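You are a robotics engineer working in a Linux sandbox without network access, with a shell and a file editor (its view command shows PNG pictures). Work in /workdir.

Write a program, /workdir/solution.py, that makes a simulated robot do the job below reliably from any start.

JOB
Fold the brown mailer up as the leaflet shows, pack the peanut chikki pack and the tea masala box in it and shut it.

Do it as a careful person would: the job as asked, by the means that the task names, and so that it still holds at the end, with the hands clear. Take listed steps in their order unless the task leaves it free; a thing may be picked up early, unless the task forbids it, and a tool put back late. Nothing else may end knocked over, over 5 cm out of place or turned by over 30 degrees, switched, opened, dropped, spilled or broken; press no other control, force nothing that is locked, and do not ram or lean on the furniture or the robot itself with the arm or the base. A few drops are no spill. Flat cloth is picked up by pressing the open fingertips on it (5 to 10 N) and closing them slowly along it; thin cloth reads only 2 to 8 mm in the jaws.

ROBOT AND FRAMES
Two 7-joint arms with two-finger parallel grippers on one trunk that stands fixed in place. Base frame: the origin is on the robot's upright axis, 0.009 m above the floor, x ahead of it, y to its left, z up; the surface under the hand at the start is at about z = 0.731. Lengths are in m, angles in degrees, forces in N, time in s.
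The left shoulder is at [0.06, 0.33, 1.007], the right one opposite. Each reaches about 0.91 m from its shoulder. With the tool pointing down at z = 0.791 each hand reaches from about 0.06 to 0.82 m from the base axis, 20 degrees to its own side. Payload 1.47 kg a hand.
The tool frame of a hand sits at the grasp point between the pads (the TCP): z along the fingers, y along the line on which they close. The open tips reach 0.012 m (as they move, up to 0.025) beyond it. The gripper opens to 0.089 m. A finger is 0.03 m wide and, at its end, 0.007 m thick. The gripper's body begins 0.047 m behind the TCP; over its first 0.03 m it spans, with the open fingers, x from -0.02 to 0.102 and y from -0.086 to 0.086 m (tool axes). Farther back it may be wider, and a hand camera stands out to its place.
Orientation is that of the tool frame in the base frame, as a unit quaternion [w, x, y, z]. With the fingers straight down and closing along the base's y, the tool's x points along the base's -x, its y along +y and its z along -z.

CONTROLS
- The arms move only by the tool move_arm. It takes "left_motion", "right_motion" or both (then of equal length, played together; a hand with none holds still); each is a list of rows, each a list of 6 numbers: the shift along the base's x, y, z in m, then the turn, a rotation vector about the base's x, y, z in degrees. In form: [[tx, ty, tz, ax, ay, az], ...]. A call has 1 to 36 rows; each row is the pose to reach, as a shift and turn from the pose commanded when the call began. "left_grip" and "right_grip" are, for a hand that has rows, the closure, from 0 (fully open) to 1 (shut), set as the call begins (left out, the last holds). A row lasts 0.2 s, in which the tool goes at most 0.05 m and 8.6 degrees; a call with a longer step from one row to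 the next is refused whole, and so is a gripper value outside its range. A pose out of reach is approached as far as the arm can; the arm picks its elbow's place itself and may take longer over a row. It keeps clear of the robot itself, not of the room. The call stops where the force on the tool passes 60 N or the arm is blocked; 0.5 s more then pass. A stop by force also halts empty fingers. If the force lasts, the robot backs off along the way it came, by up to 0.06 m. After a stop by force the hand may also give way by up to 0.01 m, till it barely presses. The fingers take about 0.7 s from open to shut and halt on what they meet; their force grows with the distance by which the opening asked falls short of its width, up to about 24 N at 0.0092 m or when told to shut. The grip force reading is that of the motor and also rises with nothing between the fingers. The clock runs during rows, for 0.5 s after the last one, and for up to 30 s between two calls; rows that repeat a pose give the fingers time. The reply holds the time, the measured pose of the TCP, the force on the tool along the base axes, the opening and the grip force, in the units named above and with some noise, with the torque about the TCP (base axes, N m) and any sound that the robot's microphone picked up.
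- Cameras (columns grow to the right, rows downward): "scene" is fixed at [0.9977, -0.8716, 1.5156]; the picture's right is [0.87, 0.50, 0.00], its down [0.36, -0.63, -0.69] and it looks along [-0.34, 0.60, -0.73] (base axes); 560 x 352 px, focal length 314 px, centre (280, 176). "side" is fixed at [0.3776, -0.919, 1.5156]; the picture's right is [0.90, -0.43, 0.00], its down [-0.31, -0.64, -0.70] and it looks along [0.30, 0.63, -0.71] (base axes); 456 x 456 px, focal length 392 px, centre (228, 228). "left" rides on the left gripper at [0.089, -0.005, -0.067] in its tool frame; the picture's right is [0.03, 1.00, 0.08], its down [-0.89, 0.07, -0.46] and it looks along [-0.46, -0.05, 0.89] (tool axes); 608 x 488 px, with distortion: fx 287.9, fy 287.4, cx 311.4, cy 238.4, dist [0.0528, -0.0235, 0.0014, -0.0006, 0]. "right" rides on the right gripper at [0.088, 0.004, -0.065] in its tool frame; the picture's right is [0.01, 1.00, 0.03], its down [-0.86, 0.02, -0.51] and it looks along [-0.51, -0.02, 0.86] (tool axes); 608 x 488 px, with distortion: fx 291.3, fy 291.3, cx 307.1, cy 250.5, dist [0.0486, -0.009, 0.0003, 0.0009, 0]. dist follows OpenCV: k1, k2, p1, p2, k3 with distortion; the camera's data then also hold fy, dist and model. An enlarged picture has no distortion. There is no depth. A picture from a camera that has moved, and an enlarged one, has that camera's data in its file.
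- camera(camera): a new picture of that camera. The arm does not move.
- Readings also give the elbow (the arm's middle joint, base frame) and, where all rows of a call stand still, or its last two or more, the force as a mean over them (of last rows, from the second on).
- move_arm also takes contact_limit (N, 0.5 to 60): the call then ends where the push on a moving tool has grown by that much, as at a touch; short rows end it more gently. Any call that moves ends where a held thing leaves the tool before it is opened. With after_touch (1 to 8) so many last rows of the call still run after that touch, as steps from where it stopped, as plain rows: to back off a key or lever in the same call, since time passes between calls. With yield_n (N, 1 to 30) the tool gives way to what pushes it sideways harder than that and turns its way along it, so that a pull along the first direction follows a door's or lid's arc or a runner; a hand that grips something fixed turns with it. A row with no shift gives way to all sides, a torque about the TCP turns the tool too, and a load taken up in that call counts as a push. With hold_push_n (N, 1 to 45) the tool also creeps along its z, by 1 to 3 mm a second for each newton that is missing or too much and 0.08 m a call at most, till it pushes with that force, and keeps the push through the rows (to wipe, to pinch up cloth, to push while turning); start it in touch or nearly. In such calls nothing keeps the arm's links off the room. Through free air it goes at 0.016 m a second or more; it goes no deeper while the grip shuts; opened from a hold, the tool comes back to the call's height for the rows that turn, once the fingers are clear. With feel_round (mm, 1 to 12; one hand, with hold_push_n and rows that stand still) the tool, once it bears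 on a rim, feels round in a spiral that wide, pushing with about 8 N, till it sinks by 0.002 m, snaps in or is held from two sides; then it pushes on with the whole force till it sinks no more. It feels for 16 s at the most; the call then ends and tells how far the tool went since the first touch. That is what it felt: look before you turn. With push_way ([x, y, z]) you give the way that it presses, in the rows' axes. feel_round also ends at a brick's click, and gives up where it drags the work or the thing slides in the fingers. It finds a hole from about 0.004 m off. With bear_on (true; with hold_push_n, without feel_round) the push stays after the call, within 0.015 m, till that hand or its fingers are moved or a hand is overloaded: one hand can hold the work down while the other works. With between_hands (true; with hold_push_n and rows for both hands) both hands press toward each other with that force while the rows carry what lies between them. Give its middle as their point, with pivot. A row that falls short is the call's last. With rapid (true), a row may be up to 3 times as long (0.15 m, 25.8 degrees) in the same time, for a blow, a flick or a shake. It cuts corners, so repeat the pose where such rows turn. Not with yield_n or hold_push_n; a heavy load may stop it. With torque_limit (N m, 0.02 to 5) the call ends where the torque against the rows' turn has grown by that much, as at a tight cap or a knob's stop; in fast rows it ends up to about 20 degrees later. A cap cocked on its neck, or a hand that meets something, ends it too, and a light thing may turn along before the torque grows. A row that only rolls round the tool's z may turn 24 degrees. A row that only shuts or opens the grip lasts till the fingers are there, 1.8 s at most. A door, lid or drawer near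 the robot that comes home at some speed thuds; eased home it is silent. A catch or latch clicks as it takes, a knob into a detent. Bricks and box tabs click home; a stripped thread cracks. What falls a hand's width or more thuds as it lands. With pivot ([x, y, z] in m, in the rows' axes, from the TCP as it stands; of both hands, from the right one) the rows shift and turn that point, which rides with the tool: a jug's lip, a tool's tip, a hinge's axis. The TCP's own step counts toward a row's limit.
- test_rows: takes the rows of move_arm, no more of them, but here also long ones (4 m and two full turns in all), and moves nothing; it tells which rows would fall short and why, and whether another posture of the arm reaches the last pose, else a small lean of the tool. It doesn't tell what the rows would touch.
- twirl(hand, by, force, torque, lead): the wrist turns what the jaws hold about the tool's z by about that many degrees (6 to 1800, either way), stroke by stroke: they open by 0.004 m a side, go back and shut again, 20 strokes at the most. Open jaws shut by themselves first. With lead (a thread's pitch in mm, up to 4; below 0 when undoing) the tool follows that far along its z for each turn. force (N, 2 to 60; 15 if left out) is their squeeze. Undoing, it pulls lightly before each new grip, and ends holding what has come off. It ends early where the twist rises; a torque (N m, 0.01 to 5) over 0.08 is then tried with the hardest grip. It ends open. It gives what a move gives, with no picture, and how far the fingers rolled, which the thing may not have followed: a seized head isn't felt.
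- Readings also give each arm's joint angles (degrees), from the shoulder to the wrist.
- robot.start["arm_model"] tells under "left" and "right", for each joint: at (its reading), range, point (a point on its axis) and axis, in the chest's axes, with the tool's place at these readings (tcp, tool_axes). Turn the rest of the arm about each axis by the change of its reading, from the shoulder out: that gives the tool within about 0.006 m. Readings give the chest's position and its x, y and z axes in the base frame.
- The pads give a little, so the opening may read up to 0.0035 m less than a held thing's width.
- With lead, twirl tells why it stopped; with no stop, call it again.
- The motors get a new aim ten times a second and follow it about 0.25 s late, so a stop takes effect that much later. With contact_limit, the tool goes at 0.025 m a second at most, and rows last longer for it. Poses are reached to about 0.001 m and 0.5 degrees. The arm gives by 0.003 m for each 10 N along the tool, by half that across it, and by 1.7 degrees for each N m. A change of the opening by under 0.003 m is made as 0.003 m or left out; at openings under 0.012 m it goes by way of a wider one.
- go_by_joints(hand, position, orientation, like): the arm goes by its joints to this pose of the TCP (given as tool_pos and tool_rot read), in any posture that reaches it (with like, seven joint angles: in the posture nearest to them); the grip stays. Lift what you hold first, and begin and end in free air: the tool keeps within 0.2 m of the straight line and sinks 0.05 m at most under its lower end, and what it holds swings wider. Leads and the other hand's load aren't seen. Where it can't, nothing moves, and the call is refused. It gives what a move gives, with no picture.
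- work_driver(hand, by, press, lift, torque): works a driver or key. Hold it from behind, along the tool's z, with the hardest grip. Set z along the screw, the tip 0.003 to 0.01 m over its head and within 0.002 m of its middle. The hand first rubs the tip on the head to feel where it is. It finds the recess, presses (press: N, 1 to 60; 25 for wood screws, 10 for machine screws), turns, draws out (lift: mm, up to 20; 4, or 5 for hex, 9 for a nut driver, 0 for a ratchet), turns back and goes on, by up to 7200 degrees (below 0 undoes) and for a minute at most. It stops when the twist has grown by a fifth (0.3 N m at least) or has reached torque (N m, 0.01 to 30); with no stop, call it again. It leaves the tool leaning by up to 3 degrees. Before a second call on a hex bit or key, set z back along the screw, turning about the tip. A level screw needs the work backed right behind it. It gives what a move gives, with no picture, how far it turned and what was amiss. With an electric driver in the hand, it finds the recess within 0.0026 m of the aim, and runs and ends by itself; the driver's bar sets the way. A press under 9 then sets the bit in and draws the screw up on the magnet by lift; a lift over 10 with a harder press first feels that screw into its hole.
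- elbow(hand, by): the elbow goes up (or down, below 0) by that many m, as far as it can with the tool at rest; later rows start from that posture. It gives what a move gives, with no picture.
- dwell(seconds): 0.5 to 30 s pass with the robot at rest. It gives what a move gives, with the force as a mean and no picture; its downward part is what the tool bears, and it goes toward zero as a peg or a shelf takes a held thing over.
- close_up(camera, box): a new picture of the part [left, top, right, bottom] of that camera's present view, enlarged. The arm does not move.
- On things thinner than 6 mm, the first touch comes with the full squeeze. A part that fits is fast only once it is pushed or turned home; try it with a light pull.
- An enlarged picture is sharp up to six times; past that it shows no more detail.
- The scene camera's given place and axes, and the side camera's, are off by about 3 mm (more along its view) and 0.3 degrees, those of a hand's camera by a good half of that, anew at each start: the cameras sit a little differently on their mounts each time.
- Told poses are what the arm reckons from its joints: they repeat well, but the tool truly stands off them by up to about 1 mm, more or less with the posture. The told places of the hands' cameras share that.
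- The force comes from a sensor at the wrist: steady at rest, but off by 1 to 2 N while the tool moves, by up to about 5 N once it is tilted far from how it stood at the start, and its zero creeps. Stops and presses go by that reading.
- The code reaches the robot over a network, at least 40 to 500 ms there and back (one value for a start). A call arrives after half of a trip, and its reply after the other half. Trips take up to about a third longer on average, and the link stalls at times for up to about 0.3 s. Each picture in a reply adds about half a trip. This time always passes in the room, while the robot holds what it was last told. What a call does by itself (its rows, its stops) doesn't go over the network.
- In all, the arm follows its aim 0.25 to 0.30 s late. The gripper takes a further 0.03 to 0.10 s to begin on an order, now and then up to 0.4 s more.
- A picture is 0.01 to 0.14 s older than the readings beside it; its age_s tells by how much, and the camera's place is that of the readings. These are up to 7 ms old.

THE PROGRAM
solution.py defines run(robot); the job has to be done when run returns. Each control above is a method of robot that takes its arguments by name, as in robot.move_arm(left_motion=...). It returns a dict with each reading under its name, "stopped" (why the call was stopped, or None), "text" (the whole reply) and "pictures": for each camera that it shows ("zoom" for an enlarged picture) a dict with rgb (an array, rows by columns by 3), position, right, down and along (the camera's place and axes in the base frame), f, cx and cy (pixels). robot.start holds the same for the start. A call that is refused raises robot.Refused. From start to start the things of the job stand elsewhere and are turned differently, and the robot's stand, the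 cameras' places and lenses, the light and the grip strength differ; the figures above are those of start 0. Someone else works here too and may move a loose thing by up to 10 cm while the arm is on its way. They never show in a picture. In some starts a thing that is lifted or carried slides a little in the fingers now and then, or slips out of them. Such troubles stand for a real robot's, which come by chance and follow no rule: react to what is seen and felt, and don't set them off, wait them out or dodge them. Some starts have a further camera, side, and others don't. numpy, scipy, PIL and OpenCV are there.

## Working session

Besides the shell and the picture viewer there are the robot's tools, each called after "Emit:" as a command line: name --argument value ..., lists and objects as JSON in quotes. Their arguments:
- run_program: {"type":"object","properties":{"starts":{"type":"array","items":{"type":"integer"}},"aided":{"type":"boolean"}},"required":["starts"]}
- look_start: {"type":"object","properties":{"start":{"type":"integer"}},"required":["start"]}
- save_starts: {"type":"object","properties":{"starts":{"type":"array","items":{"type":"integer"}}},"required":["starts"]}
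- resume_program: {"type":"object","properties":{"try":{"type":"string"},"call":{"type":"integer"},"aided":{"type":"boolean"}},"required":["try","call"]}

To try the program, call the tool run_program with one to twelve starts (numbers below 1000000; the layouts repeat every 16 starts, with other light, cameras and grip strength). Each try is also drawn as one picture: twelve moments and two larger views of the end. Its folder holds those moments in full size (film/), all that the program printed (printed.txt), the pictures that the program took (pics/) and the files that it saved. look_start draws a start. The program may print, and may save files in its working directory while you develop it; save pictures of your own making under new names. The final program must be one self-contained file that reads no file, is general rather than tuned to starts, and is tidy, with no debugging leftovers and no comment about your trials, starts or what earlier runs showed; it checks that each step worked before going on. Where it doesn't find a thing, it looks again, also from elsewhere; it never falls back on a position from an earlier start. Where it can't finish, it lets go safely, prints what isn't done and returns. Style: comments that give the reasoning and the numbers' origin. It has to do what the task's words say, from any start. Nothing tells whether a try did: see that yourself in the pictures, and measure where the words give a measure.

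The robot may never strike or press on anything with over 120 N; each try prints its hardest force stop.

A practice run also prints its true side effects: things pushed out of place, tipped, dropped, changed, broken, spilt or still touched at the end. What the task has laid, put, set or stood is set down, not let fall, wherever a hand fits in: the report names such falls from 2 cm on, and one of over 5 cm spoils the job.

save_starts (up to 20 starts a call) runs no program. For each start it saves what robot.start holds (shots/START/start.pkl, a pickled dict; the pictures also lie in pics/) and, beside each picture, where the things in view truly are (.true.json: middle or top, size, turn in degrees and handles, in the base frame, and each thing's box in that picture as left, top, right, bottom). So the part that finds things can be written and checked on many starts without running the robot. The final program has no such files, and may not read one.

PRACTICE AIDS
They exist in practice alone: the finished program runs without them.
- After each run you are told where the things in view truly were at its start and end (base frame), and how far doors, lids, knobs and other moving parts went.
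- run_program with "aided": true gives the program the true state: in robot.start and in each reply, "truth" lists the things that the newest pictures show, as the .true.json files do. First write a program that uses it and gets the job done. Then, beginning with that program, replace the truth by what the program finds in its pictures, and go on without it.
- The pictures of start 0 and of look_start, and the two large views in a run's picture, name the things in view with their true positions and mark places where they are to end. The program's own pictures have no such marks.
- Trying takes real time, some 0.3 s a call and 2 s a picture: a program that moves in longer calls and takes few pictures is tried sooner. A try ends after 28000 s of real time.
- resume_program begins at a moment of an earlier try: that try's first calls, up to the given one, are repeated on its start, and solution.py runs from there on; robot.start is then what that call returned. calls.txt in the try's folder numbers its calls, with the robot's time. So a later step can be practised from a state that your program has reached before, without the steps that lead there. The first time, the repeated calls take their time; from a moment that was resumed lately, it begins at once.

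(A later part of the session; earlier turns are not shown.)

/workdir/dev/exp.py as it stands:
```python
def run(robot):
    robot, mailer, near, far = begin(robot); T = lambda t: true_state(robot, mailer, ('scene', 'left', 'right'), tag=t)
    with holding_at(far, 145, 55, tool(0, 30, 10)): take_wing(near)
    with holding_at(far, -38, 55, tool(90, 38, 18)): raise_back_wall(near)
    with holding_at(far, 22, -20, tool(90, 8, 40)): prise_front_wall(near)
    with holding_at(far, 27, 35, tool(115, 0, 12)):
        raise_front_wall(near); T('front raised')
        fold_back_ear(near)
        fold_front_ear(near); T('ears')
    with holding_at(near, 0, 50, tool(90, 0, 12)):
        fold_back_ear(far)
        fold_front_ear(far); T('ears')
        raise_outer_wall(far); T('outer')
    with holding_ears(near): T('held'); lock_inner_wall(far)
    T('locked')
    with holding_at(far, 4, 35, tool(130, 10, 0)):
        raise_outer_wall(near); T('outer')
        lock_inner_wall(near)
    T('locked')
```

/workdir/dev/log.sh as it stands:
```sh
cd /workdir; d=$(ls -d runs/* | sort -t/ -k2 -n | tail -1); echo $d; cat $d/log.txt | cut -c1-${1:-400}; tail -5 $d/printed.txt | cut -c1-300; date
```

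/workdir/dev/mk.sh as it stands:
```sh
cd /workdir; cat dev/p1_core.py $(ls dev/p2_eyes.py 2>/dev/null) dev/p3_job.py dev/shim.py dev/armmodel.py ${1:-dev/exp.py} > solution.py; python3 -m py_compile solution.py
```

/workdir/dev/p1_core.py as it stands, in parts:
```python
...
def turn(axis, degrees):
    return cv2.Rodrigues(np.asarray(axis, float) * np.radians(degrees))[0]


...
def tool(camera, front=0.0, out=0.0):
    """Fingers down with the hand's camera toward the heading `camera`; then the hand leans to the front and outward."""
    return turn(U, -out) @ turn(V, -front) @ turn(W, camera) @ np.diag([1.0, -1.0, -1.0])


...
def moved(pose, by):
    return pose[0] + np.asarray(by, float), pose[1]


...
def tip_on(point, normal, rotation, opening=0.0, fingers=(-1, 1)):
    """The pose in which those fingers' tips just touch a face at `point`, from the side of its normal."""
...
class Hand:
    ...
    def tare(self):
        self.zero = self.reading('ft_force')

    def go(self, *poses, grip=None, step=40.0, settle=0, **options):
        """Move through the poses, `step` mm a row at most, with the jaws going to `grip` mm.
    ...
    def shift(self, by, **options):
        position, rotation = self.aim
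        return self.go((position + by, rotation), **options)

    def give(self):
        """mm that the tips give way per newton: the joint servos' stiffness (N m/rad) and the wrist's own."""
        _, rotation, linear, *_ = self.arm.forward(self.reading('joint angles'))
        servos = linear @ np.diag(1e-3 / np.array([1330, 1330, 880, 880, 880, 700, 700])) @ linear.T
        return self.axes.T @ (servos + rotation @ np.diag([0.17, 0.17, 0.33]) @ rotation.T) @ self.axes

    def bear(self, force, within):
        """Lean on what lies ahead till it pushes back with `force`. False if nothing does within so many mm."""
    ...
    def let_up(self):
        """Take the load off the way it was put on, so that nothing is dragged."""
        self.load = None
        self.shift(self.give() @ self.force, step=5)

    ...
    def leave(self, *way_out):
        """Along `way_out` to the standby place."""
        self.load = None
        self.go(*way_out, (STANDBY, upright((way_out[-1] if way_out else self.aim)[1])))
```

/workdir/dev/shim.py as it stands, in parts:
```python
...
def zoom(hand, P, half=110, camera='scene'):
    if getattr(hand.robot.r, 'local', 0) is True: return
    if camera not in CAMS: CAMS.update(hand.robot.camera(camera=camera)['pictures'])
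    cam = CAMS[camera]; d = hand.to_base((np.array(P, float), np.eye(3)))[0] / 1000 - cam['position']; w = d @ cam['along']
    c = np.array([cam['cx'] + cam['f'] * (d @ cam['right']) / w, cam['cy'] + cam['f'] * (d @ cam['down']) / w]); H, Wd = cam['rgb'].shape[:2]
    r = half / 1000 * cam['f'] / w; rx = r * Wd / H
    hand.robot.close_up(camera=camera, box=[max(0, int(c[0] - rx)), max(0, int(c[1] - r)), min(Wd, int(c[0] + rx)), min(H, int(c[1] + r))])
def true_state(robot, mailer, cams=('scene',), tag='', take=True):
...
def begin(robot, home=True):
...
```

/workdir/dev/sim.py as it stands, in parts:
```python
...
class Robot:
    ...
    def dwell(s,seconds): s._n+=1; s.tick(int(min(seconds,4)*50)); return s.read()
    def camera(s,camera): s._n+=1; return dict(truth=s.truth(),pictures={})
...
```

Emit:
resume_program --try "024_start2" --call 193 --aided true

```text
start 2: the program ran to its end; ended at 384 s after 29 calls; force stops 1, the hardest at 60 N; side effects: parcel left front ear is still touched; parcel right side is still touched; parcel right inner is still touched; parcel left dust is still touched; picture: runs/025_start2/film.png
truly, at the start (base frame, m): brown mailer middle [0.557, 0.119, 0.751], turned -94.0 degrees; peanut chikki pack middle [0.634, -0.141, 0.759], turned -95.0 degrees; brown mailer inside top [0.561, 0.119, 0.753], turned -94.0 degrees; tea masala box middle [0.699, 0.386, 0.76], turned -72.0 degrees; brown mailer right front ear middle [0.464, 0.012, 0.751], turned to -0.0 degrees (shut 90.0, open 0.0); brown mailer right inner wall middle [0.542, -0.074, 0.751], turned to 0.0 degrees (shut 90.0, open 0.0); brown mailer right wall top middle [0.545, -0.04, 0.751], turned to 0.0 degrees (shut 90.0, open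 0.0); brown mailer right outer wall middle [0.547, -0.005, 0.751], turned to -0.0 degrees (shut 90.0, open 0.0); brown mailer front wall middle [0.472, 0.126, 0.751], turned to -0.0 degrees (shut 90.0, open 0.0); brown mailer right back ear middle [0.632, 0.0, 0.751], turned to 0.0 degrees (shut 90.0, open 0.0); brown mailer left front ear middle [0.481, 0.239, 0.751], turned to -0.0 degrees (shut 90.0, open 0.0); brown mailer left inner wall middle [0.571, 0.313, 0.751], turned to 0.0 degrees (shut 90.0, open 0.0); brown mailer left wall top middle [0.568, 0.279, 0.751], turned to 0.0 degrees (shut 90.0, open 0.0); brown mailer left outer wall middle [0.566, 0.244, 0.751], turned to -0.0 degrees (shut 90.0, open 0.0); brown mailer back wall middle [0.642, 0.113, 0.751], turned to -0.0 degrees (shut 90.0, open 0.0); brown mailer right lid wing middle [0.718, 0.002, 0.751], turned to 0.0 degrees (shut 90.0, open 0.0)
truly, at the end (base frame, m): brown mailer middle [0.567, 0.104, 0.752], turned -99.0 degrees; peanut chikki pack middle [0.634, -0.141, 0.759], turned -95.0 degrees; brown mailer inside top [0.571, 0.103, 0.753], turned -99.0 degrees; tea masala box middle [0.699, 0.386, 0.76], turned -72.0 degrees; brown mailer right inner wall middle [0.553, 0.018, 0.787], turned to 120.0 degrees (shut 90.0, open 0.0); brown mailer right outer wall middle [0.552, 0.012, 0.784], turned to 90.4 degrees (shut 90.0, open 0.0); brown mailer right wall top middle [0.553, 0.015, 0.817], turned to 59.5 degrees (shut 90.0, open 0.0); brown mailer right front ear middle [0.518, 0.021, 0.786], turned to 89.9 degrees (shut 90.0, open 0.0); brown mailer right back ear middle [0.588, 0.01, 0.786], turned to 89.9 degrees (shut 90.0, open 0.0); brown mailer back wall middle [0.626,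 0.095, 0.783], turned to 79.9 degrees (shut 90.0, open 0.0); brown mailer front wall middle [0.508, 0.113, 0.782], turned to 80.0 degrees (shut 90.0, open 0.0); brown mailer lid middle [0.631, 0.094, 0.866], turned to 10.1 degrees (shut 90.0, open 0.0); brown mailer right lid wing middle [0.615, -0.01, 0.867], turned to 0.5 degrees (shut 90.0, open 0.0); brown mailer left back ear middle [0.616, 0.187, 0.785], turned to 90.0 degrees (shut 90.0, open 0.0); brown mailer left front ear middle [0.545, 0.197, 0.785], turned to 93.3 degrees (shut 90.0, open 0.0); brown mailer left lid wing middle [0.625, 0.189, 0.866], turned to 62.2 degrees (shut 90.0, open 0.0)
truly, parts that move: brown mailer right front ear turns from 90 (shut) to 0 (open) degrees: -0 at the start, -0 to 96.3 on the way, 89.9 at the end; brown mailer right inner wall turns from 90 (shut) to 0 (open) degrees: 0 at the start, 0 to 120.1 on the way, 120 at the end; brown mailer right wall top turns from 90 (shut) to 0 (open) degrees: 0 at the start, 0 to 90.8 on the way, 59.5 at the end; brown mailer right outer wall turns from 90 (shut) to 0 (open) degrees: -0 at the start, -0 to 90.6 on the way, 90.4 at the end; brown mailer front wall turns from 90 (shut) to 0 (open) degrees: -0 at the start, -0 to 86.7 on the way, 80 at the end; brown mailer right back ear turns from 90 (shut) to 0 (open) degrees: 0 at the start, 0 to 98.8 on the way, 89.9 at the end; brown mailer left front ear turns from 90 (shut) to 0 (open) degrees: -0 at the start, -0 to 98.2 on the way, 93.3 at the end; brown mailer left inner wall turns from 90 (shut) to 0 (open) degrees: 0 at the start, 0 to 0 on the way, 0 at the end
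```

```bash
cd /workdir; sh dev/log.sh 200 | grep -v "^left_\|^chest\|elbow\|joint"; ls runs/025*/pics | grep png | tail -22 | tr '\n' ' '
```

```text
runs/025_start2
  TRUTH  #2 bw=89.3 fw=86.4 lbe=90.1 lfe=90.0 llw=25.8 rbe=90.0 rfe=90.0 riw=91.7 row=90.4 rwt=76.7 | [556.6 118.  749.7] -5.7
  TRUTH  #5 bw=89.3 fw=86.5 lbe=90.1 lfe=90.0 llw=25.8 rbe=90.0 rfe=90.0 riw=93.0 row=90.4 rwt=75.9 | [556.6 118.  749.7] -5.7
time_s: 362.3
right_tool_pos: [0.5354, 0.0301, 0.7973]
right_tool_rot: [0.026, 0.966, -0.043, 0.255]
right_ft_force: [-0.5, -3.5, 4.2]
right_mean force: [-0.11, -1.21, 4.08]
right_wrist_torque: [0.69, -0.16, -0.26]
right_opening: 0.01
right_grasp_force: 27.1
  TRUTH  #7 fw=86.7 lbe=90.0 lfe=89.9 llw=25.8 rbe=90.0 rfe=90.0 riw=110.6 row=90.4 rwt=69.5 | [557.  118.1 749.7] -5.5
#8  run<<module> l [-13.6  90.4  36.1] F [ 0.1 -0.5 14.5] o24  
#9  run l [-41.3  91.   92.7] F [ 0.6 -0.3 -0.3] o24  
#10  run<<module> l [ -3.   79.2 107.9] F [-0.4 -0.3  0.4] o0  
  TRUTH  #12 bw=89.1 fw=85.7 lbe=90.0 lfe=89.9 llw=11.5 l=-2.3 rbe=89.9 rfe=90.0 riw=110.5 row=90.4 rwt=69.6 | [557.5 119.9 749.7] -5.7
#13  run<<module> l [ 14.6 -16.4  34.8] F [-2.  27.5 36.1] o0  
#15  run<<module> l [ 14.6 -18.5  34.3] F [ 0.3 -1.1 -0.7] o0  
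  TRUTH  #16 bw=81.2 fw=81.4 lbe=90.0 lfe=89.9 l=15.6 rbe=90.0 rfe=90.0 riw=111.0 row=90.4 rwt=69.0 | [568.8 104.  749.7] -11.6
#17  run<<module> l [ 14.3 -20.2  33.9] F [-2.9  1.   0.3] o0  
  TRUTH  #18 bw=80.9 fw=81.1 lbe=90.0 lfe=89.9 llw=52.5 l=15.6 rbe=90.1 rfe=90.1 riw=112.6 row=90.4 rwt=67.3 | [569.  104.  749.7] -11.8
#19  run<<module> l [ 14.4 -21.7  34.1] F [-2.6  1.7  0. ] o0  
  TRUTH  #20 bw=80.7 fw=80.9 lbe=90.0 lfe=89.9 llw=54.5 l=15.6 rbe=90.0 rfe=90.0 riw=113.8 row=90.4 rwt=66.1 | [569.  104.  749.7] -11.8
#21  run<<module> l [ 14.7 -23.4  33.8] F [-3.8  4.   1.9] o0  
  TRUTH  #22 bw=80.5 fw=80.7 lbe=90.0 lfe=89.9 llw=56.2 l=16.0 rbe=90.0 rfe=90.0 riw=115.2 row=90.4 rwt=64.6 | [569.  103.8 749.7] -11.7
#23  run<<module> l [ 14.6 -24.9  34. ] F [-4.4  4.9  1.3] o0  
  TRUTH  #24 bw=80.2 fw=80.4 lbe=90.0 lfe=90.9 llw=58.2 l=16.3 rbe=90.0 rfe=90.0 riw=117.0 row=90.4 rwt=62.7 | [569.  103.8 749.7] -11.7
#25  run<<module> l [ 14.5 -27.1  34. ] F [-5.5  6.6  3.5] o0  
  TRUTH  #26 bw=79.9 fw=80.1 lbe=90.0 lfe=94.7 llw=60.2 l=16.7 rbe=90.0 rfe=90.0 riw=118.8 row=90.4 rwt=60.9 | [569.  103.8 749.7] -11.7
#27  run<<module> l [ 15.  -28.9  33.7] F [-5.6  7.9  2.5] o0  
  TRUTH  #28 bw=79.8 fw=80.0 lbe=90.0 lfe=98.2 llw=61.8 l=16.8 rbe=90.0 rfe=90.0 riw=119.5 row=90.4 rwt=60.1 | [569.  103.  749.7] -11.8
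#29  run<<module> l [ 17.7 -28.   36.4] F [ -1.4 -25.2 -26.8] o0 ['stopped in row 2 (left hand): the force on the tool passed its limit at 60 N (the readings are from after the stop); the commanded po
  TRUTH  #30 bw=79.9 fw=80.0 lbe=90.0 lfe=93.4 llw=62.3 l=10.1 rbe=89.9 rfe=89.9 riw=120.1 row=90.4 rwt=59.5 | [566.6 104.  749.7] -8.8
time_s: 383.3
right_tool_pos: [0.5398, 0.0174, 0.7979]
right_tool_rot: [0.033, 0.964, -0.069, 0.255]
right_ft_force: [1.9, -1.5, 2.5]
right_wrist_torque: [0.49, 0.08, -0.42]
right_opening: 0.0095
right_grasp_force: 26.4
stops so far: 1, the hardest at 60 N
stopped in row 2 (left hand): the force on the tool passed its limit at 60 N (the readings are from after the stop); the commanded pose is now the measured one
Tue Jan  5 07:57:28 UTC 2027
230_scene.png 231_scene.png 232_scene.png 233_left.png 234_right.png 236_scene.png 240_left.png 241_scene.png 243_left.png 245_left.png 247_left.png 249_left.png 251_left.png 253_left.png 255_left.png 257_left.png 259_left.png 
```

```bash
cd /workdir
cat > dev/exp4.py <<'EOF'
def run(robot):
    global DIGITS; DIGITS = 1
    robot, mailer, near, far = begin(robot, False); T = lambda t: true_state(robot, mailer, ('scene', 'left', 'right'), tag=t); T('')
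    robot.verbose = 2
    far.reply = robot.dwell(seconds=3); SPY(); far.tare()
    for _ in range(4):
        far.shift(-far.give() @ (9 * W), step=3, settle=2); SPY()
    far.let_up(); SPY()
    for g in (16, 22, 40):
        far.go(far.aim, grip=g, settle=3); SPY()
    zoom(far, (0, 60, 40), 60); robot.camera(camera='left')
EOF
sh dev/mk.sh dev/exp4.py
```

```text
(no output)
```

Emit:
resume_program --try "024_start2" --call 193 --aided true

```text
start 2: the program ran to its end; ended at 378 s after 24 calls; force stops 0; side effects: parcel left front ear is still touched; parcel left back ear is still touched; picture: runs/026_start2/film.png
truly, at the start (base frame, m): brown mailer middle [0.557, 0.119, 0.751], turned -94.0 degrees; peanut chikki pack middle [0.634, -0.141, 0.759], turned -95.0 degrees; brown mailer inside top [0.561, 0.119, 0.753], turned -94.0 degrees; tea masala box middle [0.699, 0.386, 0.76], turned -72.0 degrees; brown mailer right front ear middle [0.464, 0.012, 0.751], turned to -0.0 degrees (shut 90.0, open 0.0); brown mailer right inner wall middle [0.542, -0.074, 0.751], turned to 0.0 degrees (shut 90.0, open 0.0); brown mailer right wall top middle [0.545, -0.04, 0.751], turned to 0.0 degrees (shut 90.0, open 0.0); brown mailer right outer wall middle [0.547, -0.005, 0.751], turned to -0.0 degrees (shut 90.0, open 0.0); brown mailer front wall middle [0.472, 0.126, 0.751], turned to -0.0 degrees (shut 90.0, open 0.0); brown mailer right back ear middle [0.632, 0.0, 0.751], turned to 0.0 degrees (shut 90.0, open 0.0); brown mailer left front ear middle [0.481, 0.239, 0.751], turned to -0.0 degrees (shut 90.0, open 0.0); brown mailer left inner wall middle [0.571, 0.313, 0.751], turned to 0.0 degrees (shut 90.0, open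 0.0); brown mailer left wall top middle [0.568, 0.279, 0.751], turned to 0.0 degrees (shut 90.0, open 0.0); brown mailer left outer wall middle [0.566, 0.244, 0.751], turned to -0.0 degrees (shut 90.0, open 0.0); brown mailer back wall middle [0.642, 0.113, 0.751], turned to -0.0 degrees (shut 90.0, open 0.0); brown mailer right lid wing middle [0.718, 0.002, 0.751], turned to 0.0 degrees (shut 90.0, open 0.0)
truly, at the end (base frame, m): brown mailer middle [0.557, 0.118, 0.751], turned -96.0 degrees; peanut chikki pack middle [0.634, -0.141, 0.759], turned -95.0 degrees; brown mailer inside top [0.561, 0.118, 0.753], turned -96.0 degrees; tea masala box middle [0.699, 0.386, 0.76], turned -72.0 degrees; brown mailer right inner wall middle [0.548, 0.032, 0.785], turned to 101.9 degrees (shut 90.0, open 0.0); brown mailer right outer wall middle [0.548, 0.025, 0.783], turned to 89.7 degrees (shut 90.0, open 0.0); brown mailer left front ear middle [0.534, 0.21, 0.782], turned to 89.9 degrees (shut 90.0, open 0.0); brown mailer right wall top middle [0.548, 0.028, 0.815], turned to 77.3 degrees (shut 90.0, open 0.0); brown mailer left back ear middle [0.595, 0.205, 0.781], turned to 90.0 degrees (shut 90.0, open 0.0); brown mailer left outer wall middle [0.569, 0.242, 0.751], turned to 0.2 degrees (shut 90.0, open 0.0); brown mailer left wall top middle [0.572, 0.277, 0.752], turned to -0.0 degrees (shut 90.0, open 0.0); brown mailer left lid wing middle [0.611, 0.216, 0.867], turned to 25.8 degrees (shut 90.0, open 0.0); brown mailer front wall middle [0.502, 0.123, 0.782], turned to 87.5 degrees (shut 90.0, open 0.0); brown mailer right lid wing middle [0.601, 0.008, 0.867], turned to 0.5 degrees (shut 90.0, open 0.0); brown mailer back wall middle [0.61, 0.113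, 0.783], turned to 90.1 degrees (shut 90.0, open 0.0); brown mailer left inner wall middle [0.575, 0.311, 0.752], turned to -0.0 degrees (shut 90.0, open 0.0)
truly, parts that move: brown mailer right front ear turns from 90 (shut) to 0 (open) degrees: -0 at the start, -0 to -0 on the way, -0 at the end; brown mailer right inner wall turns from 90 (shut) to 0 (open) degrees: 0 at the start, 0 to 110.6 on the way, 101.9 at the end; brown mailer right wall top turns from 90 (shut) to 0 (open) degrees: 0 at the start, 0 to 77.3 on the way, 77.3 at the end; brown mailer right outer wall turns from 90 (shut) to 0 (open) degrees: -0 at the start, -0 to 90.4 on the way, 89.7 at the end; brown mailer front wall turns from 90 (shut) to 0 (open) degrees: -0 at the start, -0 to 87.5 on the way, 87.5 at the end; brown mailer right back ear turns from 90 (shut) to 0 (open) degrees: 0 at the start, 0 to 90 on the way, 89.7 at the end; brown mailer left front ear turns from 90 (shut) to 0 (open) degrees: -0 at the start, -0 to 90 on the way, 89.9 at the end; brown mailer left inner wall turns from 90 (shut) to 0 (open) degrees: 0 at the start, 0 to 0 on the way, -0 at the end
```

```bash
cd /workdir; sh dev/log.sh 200
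```

```text
runs/026_start2
  TRUTH  #2 bw=89.3 fw=86.4 lbe=90.1 lfe=90.0 llw=25.8 rbe=90.0 riw=91.7 row=90.4 rwt=76.7 | [556.6 118.1 749.7] -5.7
  TRUTH  #5 bw=89.3 fw=86.5 lbe=90.1 lfe=90.0 llw=25.8 rbe=90.0 riw=93.0 row=90.4 rwt=75.9 | [556.6 118.  749.7] -5.7
  TRUTH  #7 bw=89.5 fw=86.7 lbe=90.0 lfe=89.9 llw=25.8 rbe=90.0 riw=110.6 row=90.4 rwt=69.5 | [557.  118.1 749.7] -5.5
#8  run r [-12.5  89.4  47.4] F [-0.9 -0.3  7.8] o10  
  TRUTH  #9 bw=89.6 fw=86.8 lbe=90.0 lfe=89.9 llw=25.8 rbe=90.0 riw=110.1 row=90.4 rwt=70.0 | [557.  118.  749.7] -5.5
#10  run r [-12.6  89.5  47.1] F [-2.8  0.8 16.8] o10  
  TRUTH  #11 bw=89.7 fw=86.9 lbe=90.0 lfe=89.9 llw=25.8 rbe=90.0 riw=109.1 row=90.4 rwt=70.9 | [557.  118.  749.7] -5.5
#12  run r [-12.7  89.6  46.9] F [-2.7  1.2 24.7] o10  
  TRUTH  #13 bw=89.8 fw=87.1 lbe=90.0 lfe=89.9 llw=25.8 rbe=90.0 riw=107.6 row=90.4 rwt=72.6 | [557.  118.1 749.7] -5.5
#14  run r [-12.7  89.8  46.1] F [-3.4  2.5 34.9] o10  
  TRUTH  #15 bw=89.8 fw=87.1 lbe=90.0 lfe=89.9 llw=25.8 rbe=89.9 riw=104.6 row=90.4 rwt=75.6 | [557.  118.1 749.7] -5.5
#16  let_up r [-13.2  89.6  45.9] F [-1.  -1.7 -1.3] o10  
  TRUTH  #17 bw=90.0 fw=87.3 lbe=90.0 lfe=90.0 llw=25.8 rbe=89.9 riw=103.0 row=90.4 rwt=77.3 | [557.  118.1 749.7] -5.5
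#18  run<<module> r [-14.8  89.7  43.2] F [ 0.2 -3.6 -4.4] o16  
  TRUTH  #19 bw=90.0 fw=87.4 lbe=90.0 lfe=89.9 llw=25.8 rbe=89.7 riw=101.9 row=89.7 rwt=77.3 | [557.  118.1 749.7] -5.5
#20  run<<module> r [-15.   89.9  43.5] F [-0.1 -3.7 -4.4] o22  
  TRUTH  #21 bw=90.1 fw=87.5 lbe=90.0 lfe=89.9 llw=25.8 rbe=89.7 riw=101.9 row=89.7 rwt=77.3 | [557.  118.1 749.7] -5.5
#22  run<<module> r [-14.7  89.4  42.9] F [-0.2 -3.8 -4.2] o40  
  TRUTH  #23 bw=90.1 fw=87.5 lbe=90.0 lfe=89.9 llw=25.8 rbe=89.7 riw=101.9 row=89.7 rwt=77.3 | [557.  118.1 749.7] -5.5
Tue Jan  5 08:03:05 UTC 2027
```

```bash
cd /workdir; cat > dev/exp4.py <<'EOF'
def run(robot):
    global DIGITS; DIGITS = 1
    robot, mailer, near, far = begin(robot, False); T = lambda t: true_state(robot, mailer, ('scene', 'left', 'right'), tag=t)
    robot.verbose = 2
    far.reply = robot.dwell(seconds=4); SPY(); far.tare()
    far.shift(-far.give() @ (14 * W), step=3, settle=2); SPY()
    p, R = far.aim
    far.go(*[(p, turn(V, a) @ R) for a in (6, -6, 6, -6, 0)], settle=2); SPY()
    far.let_up(); SPY()
    far.go(far.aim, grip=40, settle=3); SPY()
    far.shift(np.array([-10, 0, 60]))
    top = tip_on(np.array([0, 87, 70]), W, tool(0, 30))
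    far.go(moved(top, 6 * W), top, grip=0, settle=3); far.tare()
    far.bear(3 * W, within=8); SPY(); far.bear(22 * W, within=6); SPY(); robot.dwell(seconds=3); SPY()
    far.let_up(); far.leave(moved(top, (-30, 0, 50))); robot.dwell(seconds=5); T('')
    zoom(far, (0, 60, 40), 60); robot.camera(camera='left')
EOF
sh dev/mk.sh dev/exp4.py
```

```text
(no output)
```

Emit:
resume_program --try "024_start2" --call 193 --aided true

```text
start 2: the program ran to its end; ended at 393 s after 28 calls; force stops 0; side effects: parcel left front ear is still touched; parcel left back ear is still touched; picture: runs/027_start2/film.png
truly, at the start (base frame, m): brown mailer middle [0.557, 0.119, 0.751], turned -94.0 degrees; peanut chikki pack middle [0.634, -0.141, 0.759], turned -95.0 degrees; brown mailer inside top [0.561, 0.119, 0.753], turned -94.0 degrees; tea masala box middle [0.699, 0.386, 0.76], turned -72.0 degrees; brown mailer right front ear middle [0.464, 0.012, 0.751], turned to -0.0 degrees (shut 90.0, open 0.0); brown mailer right inner wall middle [0.542, -0.074, 0.751], turned to 0.0 degrees (shut 90.0, open 0.0); brown mailer right wall top middle [0.545, -0.04, 0.751], turned to 0.0 degrees (shut 90.0, open 0.0); brown mailer right outer wall middle [0.547, -0.005, 0.751], turned to -0.0 degrees (shut 90.0, open 0.0); brown mailer front wall middle [0.472, 0.126, 0.751], turned to -0.0 degrees (shut 90.0, open 0.0); brown mailer right back ear middle [0.632, 0.0, 0.751], turned to 0.0 degrees (shut 90.0, open 0.0); brown mailer left front ear middle [0.481, 0.239, 0.751], turned to -0.0 degrees (shut 90.0, open 0.0); brown mailer left inner wall middle [0.571, 0.313, 0.751], turned to 0.0 degrees (shut 90.0, open 0.0); brown mailer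 left wall top middle [0.568, 0.279, 0.751], turned to 0.0 degrees (shut 90.0, open 0.0); brown mailer left outer wall middle [0.566, 0.244, 0.751], turned to -0.0 degrees (shut 90.0, open 0.0); brown mailer back wall middle [0.642, 0.113, 0.751], turned to -0.0 degrees (shut 90.0, open 0.0); brown mailer right lid wing middle [0.718, 0.002, 0.751], turned to 0.0 degrees (shut 90.0, open 0.0)
truly, at the end (base frame, m): brown mailer middle [0.557, 0.118, 0.751], turned -95.0 degrees; peanut chikki pack middle [0.634, -0.141, 0.759], turned -95.0 degrees; brown mailer inside top [0.561, 0.117, 0.753], turned -95.0 degrees; tea masala box middle [0.699, 0.386, 0.76], turned -72.0 degrees; brown mailer left front ear middle [0.534, 0.21, 0.782], turned to 89.9 degrees (shut 90.0, open 0.0); brown mailer left back ear middle [0.595, 0.205, 0.781], turned to 90.0 degrees (shut 90.0, open 0.0); brown mailer left outer wall middle [0.569, 0.242, 0.751], turned to 0.2 degrees (shut 90.0, open 0.0); brown mailer left wall top middle [0.572, 0.277, 0.752], turned to -0.0 degrees (shut 90.0, open 0.0); brown mailer left lid wing middle [0.611, 0.216, 0.867], turned to 25.8 degrees (shut 90.0, open 0.0); brown mailer front wall middle [0.502, 0.123, 0.782], turned to 87.4 degrees (shut 90.0, open 0.0); brown mailer back wall middle [0.611, 0.113, 0.783], turned to 90.1 degrees (shut 90.0, open 0.0); brown mailer left inner wall middle [0.575, 0.311, 0.752], turned to -0.0 degrees (shut 90.0, open 0.0); brown mailer lid middle [0.612, 0.113, 0.867], turned to -1.3 degrees (shut 90.0, open 0.0); brown mailer right inner wall middle [0.549, 0.032, 0.784], turned to 95.4 degrees (shut 90.0, open 0.0); brown mailer right wall top middle [0.549, 0.028, 0.815], turned to 83.9 degrees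 (shut 90.0, open 0.0); brown mailer right front ear middle [0.517, 0.031, 0.782], turned to 89.5 degrees (shut 90.0, open 0.0)
truly, parts that move: brown mailer right front ear turns from 90 (shut) to 0 (open) degrees: -0 at the start, -0 to 89.5 on the way, 89.5 at the end; brown mailer right inner wall turns from 90 (shut) to 0 (open) degrees: 0 at the start, 0 to 110.6 on the way, 95.4 at the end; brown mailer right wall top turns from 90 (shut) to 0 (open) degrees: 0 at the start, 0 to 83.9 on the way, 83.9 at the end; brown mailer right outer wall turns from 90 (shut) to 0 (open) degrees: -0 at the start, -0 to 90.4 on the way, 89.6 at the end; brown mailer front wall turns from 90 (shut) to 0 (open) degrees: -0 at the start, -0 to 87.4 on the way, 87.4 at the end; brown mailer right back ear turns from 90 (shut) to 0 (open) degrees: 0 at the start, 0 to 90 on the way, 89.5 at the end; brown mailer left front ear turns from 90 (shut) to 0 (open) degrees: -0 at the start, -0 to 90 on the way, 89.9 at the end; brown mailer left inner wall turns from 90 (shut) to 0 (open) degrees: 0 at the start, 0 to 0 on the way, -0 at the end
```

```bash
cd /workdir; sh dev/log.sh 200 | sed 's/ lbe=[^ ]*//; s/ lfe=[^ ]*//; s/ llw=[^ ]*//'
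```

```text
runs/027_start2
  TRUTH  #2 bw=89.3 fw=86.4 rbe=90.0 riw=91.7 row=90.4 rwt=76.7 | [556.6 118.1 749.7] -5.7
  TRUTH  #4 bw=89.5 fw=86.7 rbe=90.0 riw=110.5 row=90.4 rwt=69.5 | [557.  118.  749.7] -5.5
#5  run r [-12.5  89.5  47.6] F [-1.7  1.8 16. ] o10  
  TRUTH  #6 bw=89.6 fw=86.8 rbe=90.0 riw=109.7 row=90.4 rwt=70.4 | [557.  118.  749.7] -5.5
#7  run<<module> r [-12.1  89.9  44.7] F [-2.8  0.6  8.8] o10  
  TRUTH  #8 bw=89.7 fw=87.0 rbe=90.0 riw=106.6 row=90.4 rwt=73.5 | [557.2 117.9 749.7] -5.2
#9  let_up r [-12.2  89.8  44.7] F [-0.3 -0.2  1.3] o10  
  TRUTH  #10 bw=89.7 fw=87.0 rbe=90.0 riw=106.5 row=90.4 rwt=73.7 | [557.2 117.9 749.7] -5.3
#11  run<<module> r [-14.8  89.9  40.9] F [-0.1 -3.6 -3.9] o40  
  TRUTH  #12 bw=89.7 fw=87.0 rbe=89.8 riw=104.5 row=89.8 rwt=74.6 | [557.  118.1 749.7] -5.5
#13  run r [-25.3  90.1 100.6] F [ 0.2 -3.5 -3.9] o40  
#14  run<<module> r [-12.2  90.7  95.5] F [ 0.6 -3.9 -1.3] o0 ['heard: click, click'] 
#15  bear r [-12.2  90.5  95.2] F [-0.8  0.4  2.8] o0  
  TRUTH  #16 bw=89.8 fw=87.1 rbe=89.6 riw=99.0 row=89.8 rwt=80.3 | [557.  118.1 749.7] -5.5
#17  bear r [-12.5  90.2  94.8] F [-1.8 -0.  17.9] o0  
#18  bear r [-12.6  90.1  94.6] F [-1.4  1.1 22. ] o0  
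  TRUTH  #19 bw=89.9 fw=87.2 rbe=90.0 riw=96.5 row=90.4 rwt=83.8 | [557.  118.  749.7] -5.5
  TRUTH  #21 bw=89.9 fw=87.2 rbe=90.0 riw=96.5 row=90.4 rwt=83.9 | [557.  118.1 749.7] -5.5
#22  let_up r [-12.4  90.9  94.9] F [ 1.5 -1.5  1.3] o0  
#23  leave<run r [-130.7  263.2  227.1] F [-0.7  0.1 -3. ] o0  
  TRUTH  #27 bw=90.1 fw=87.4 rfe=89.5 riw=95.4 row=89.6 rwt=83.9 | [557.  117.9 749.7] -5.4
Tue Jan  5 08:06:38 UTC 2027
```

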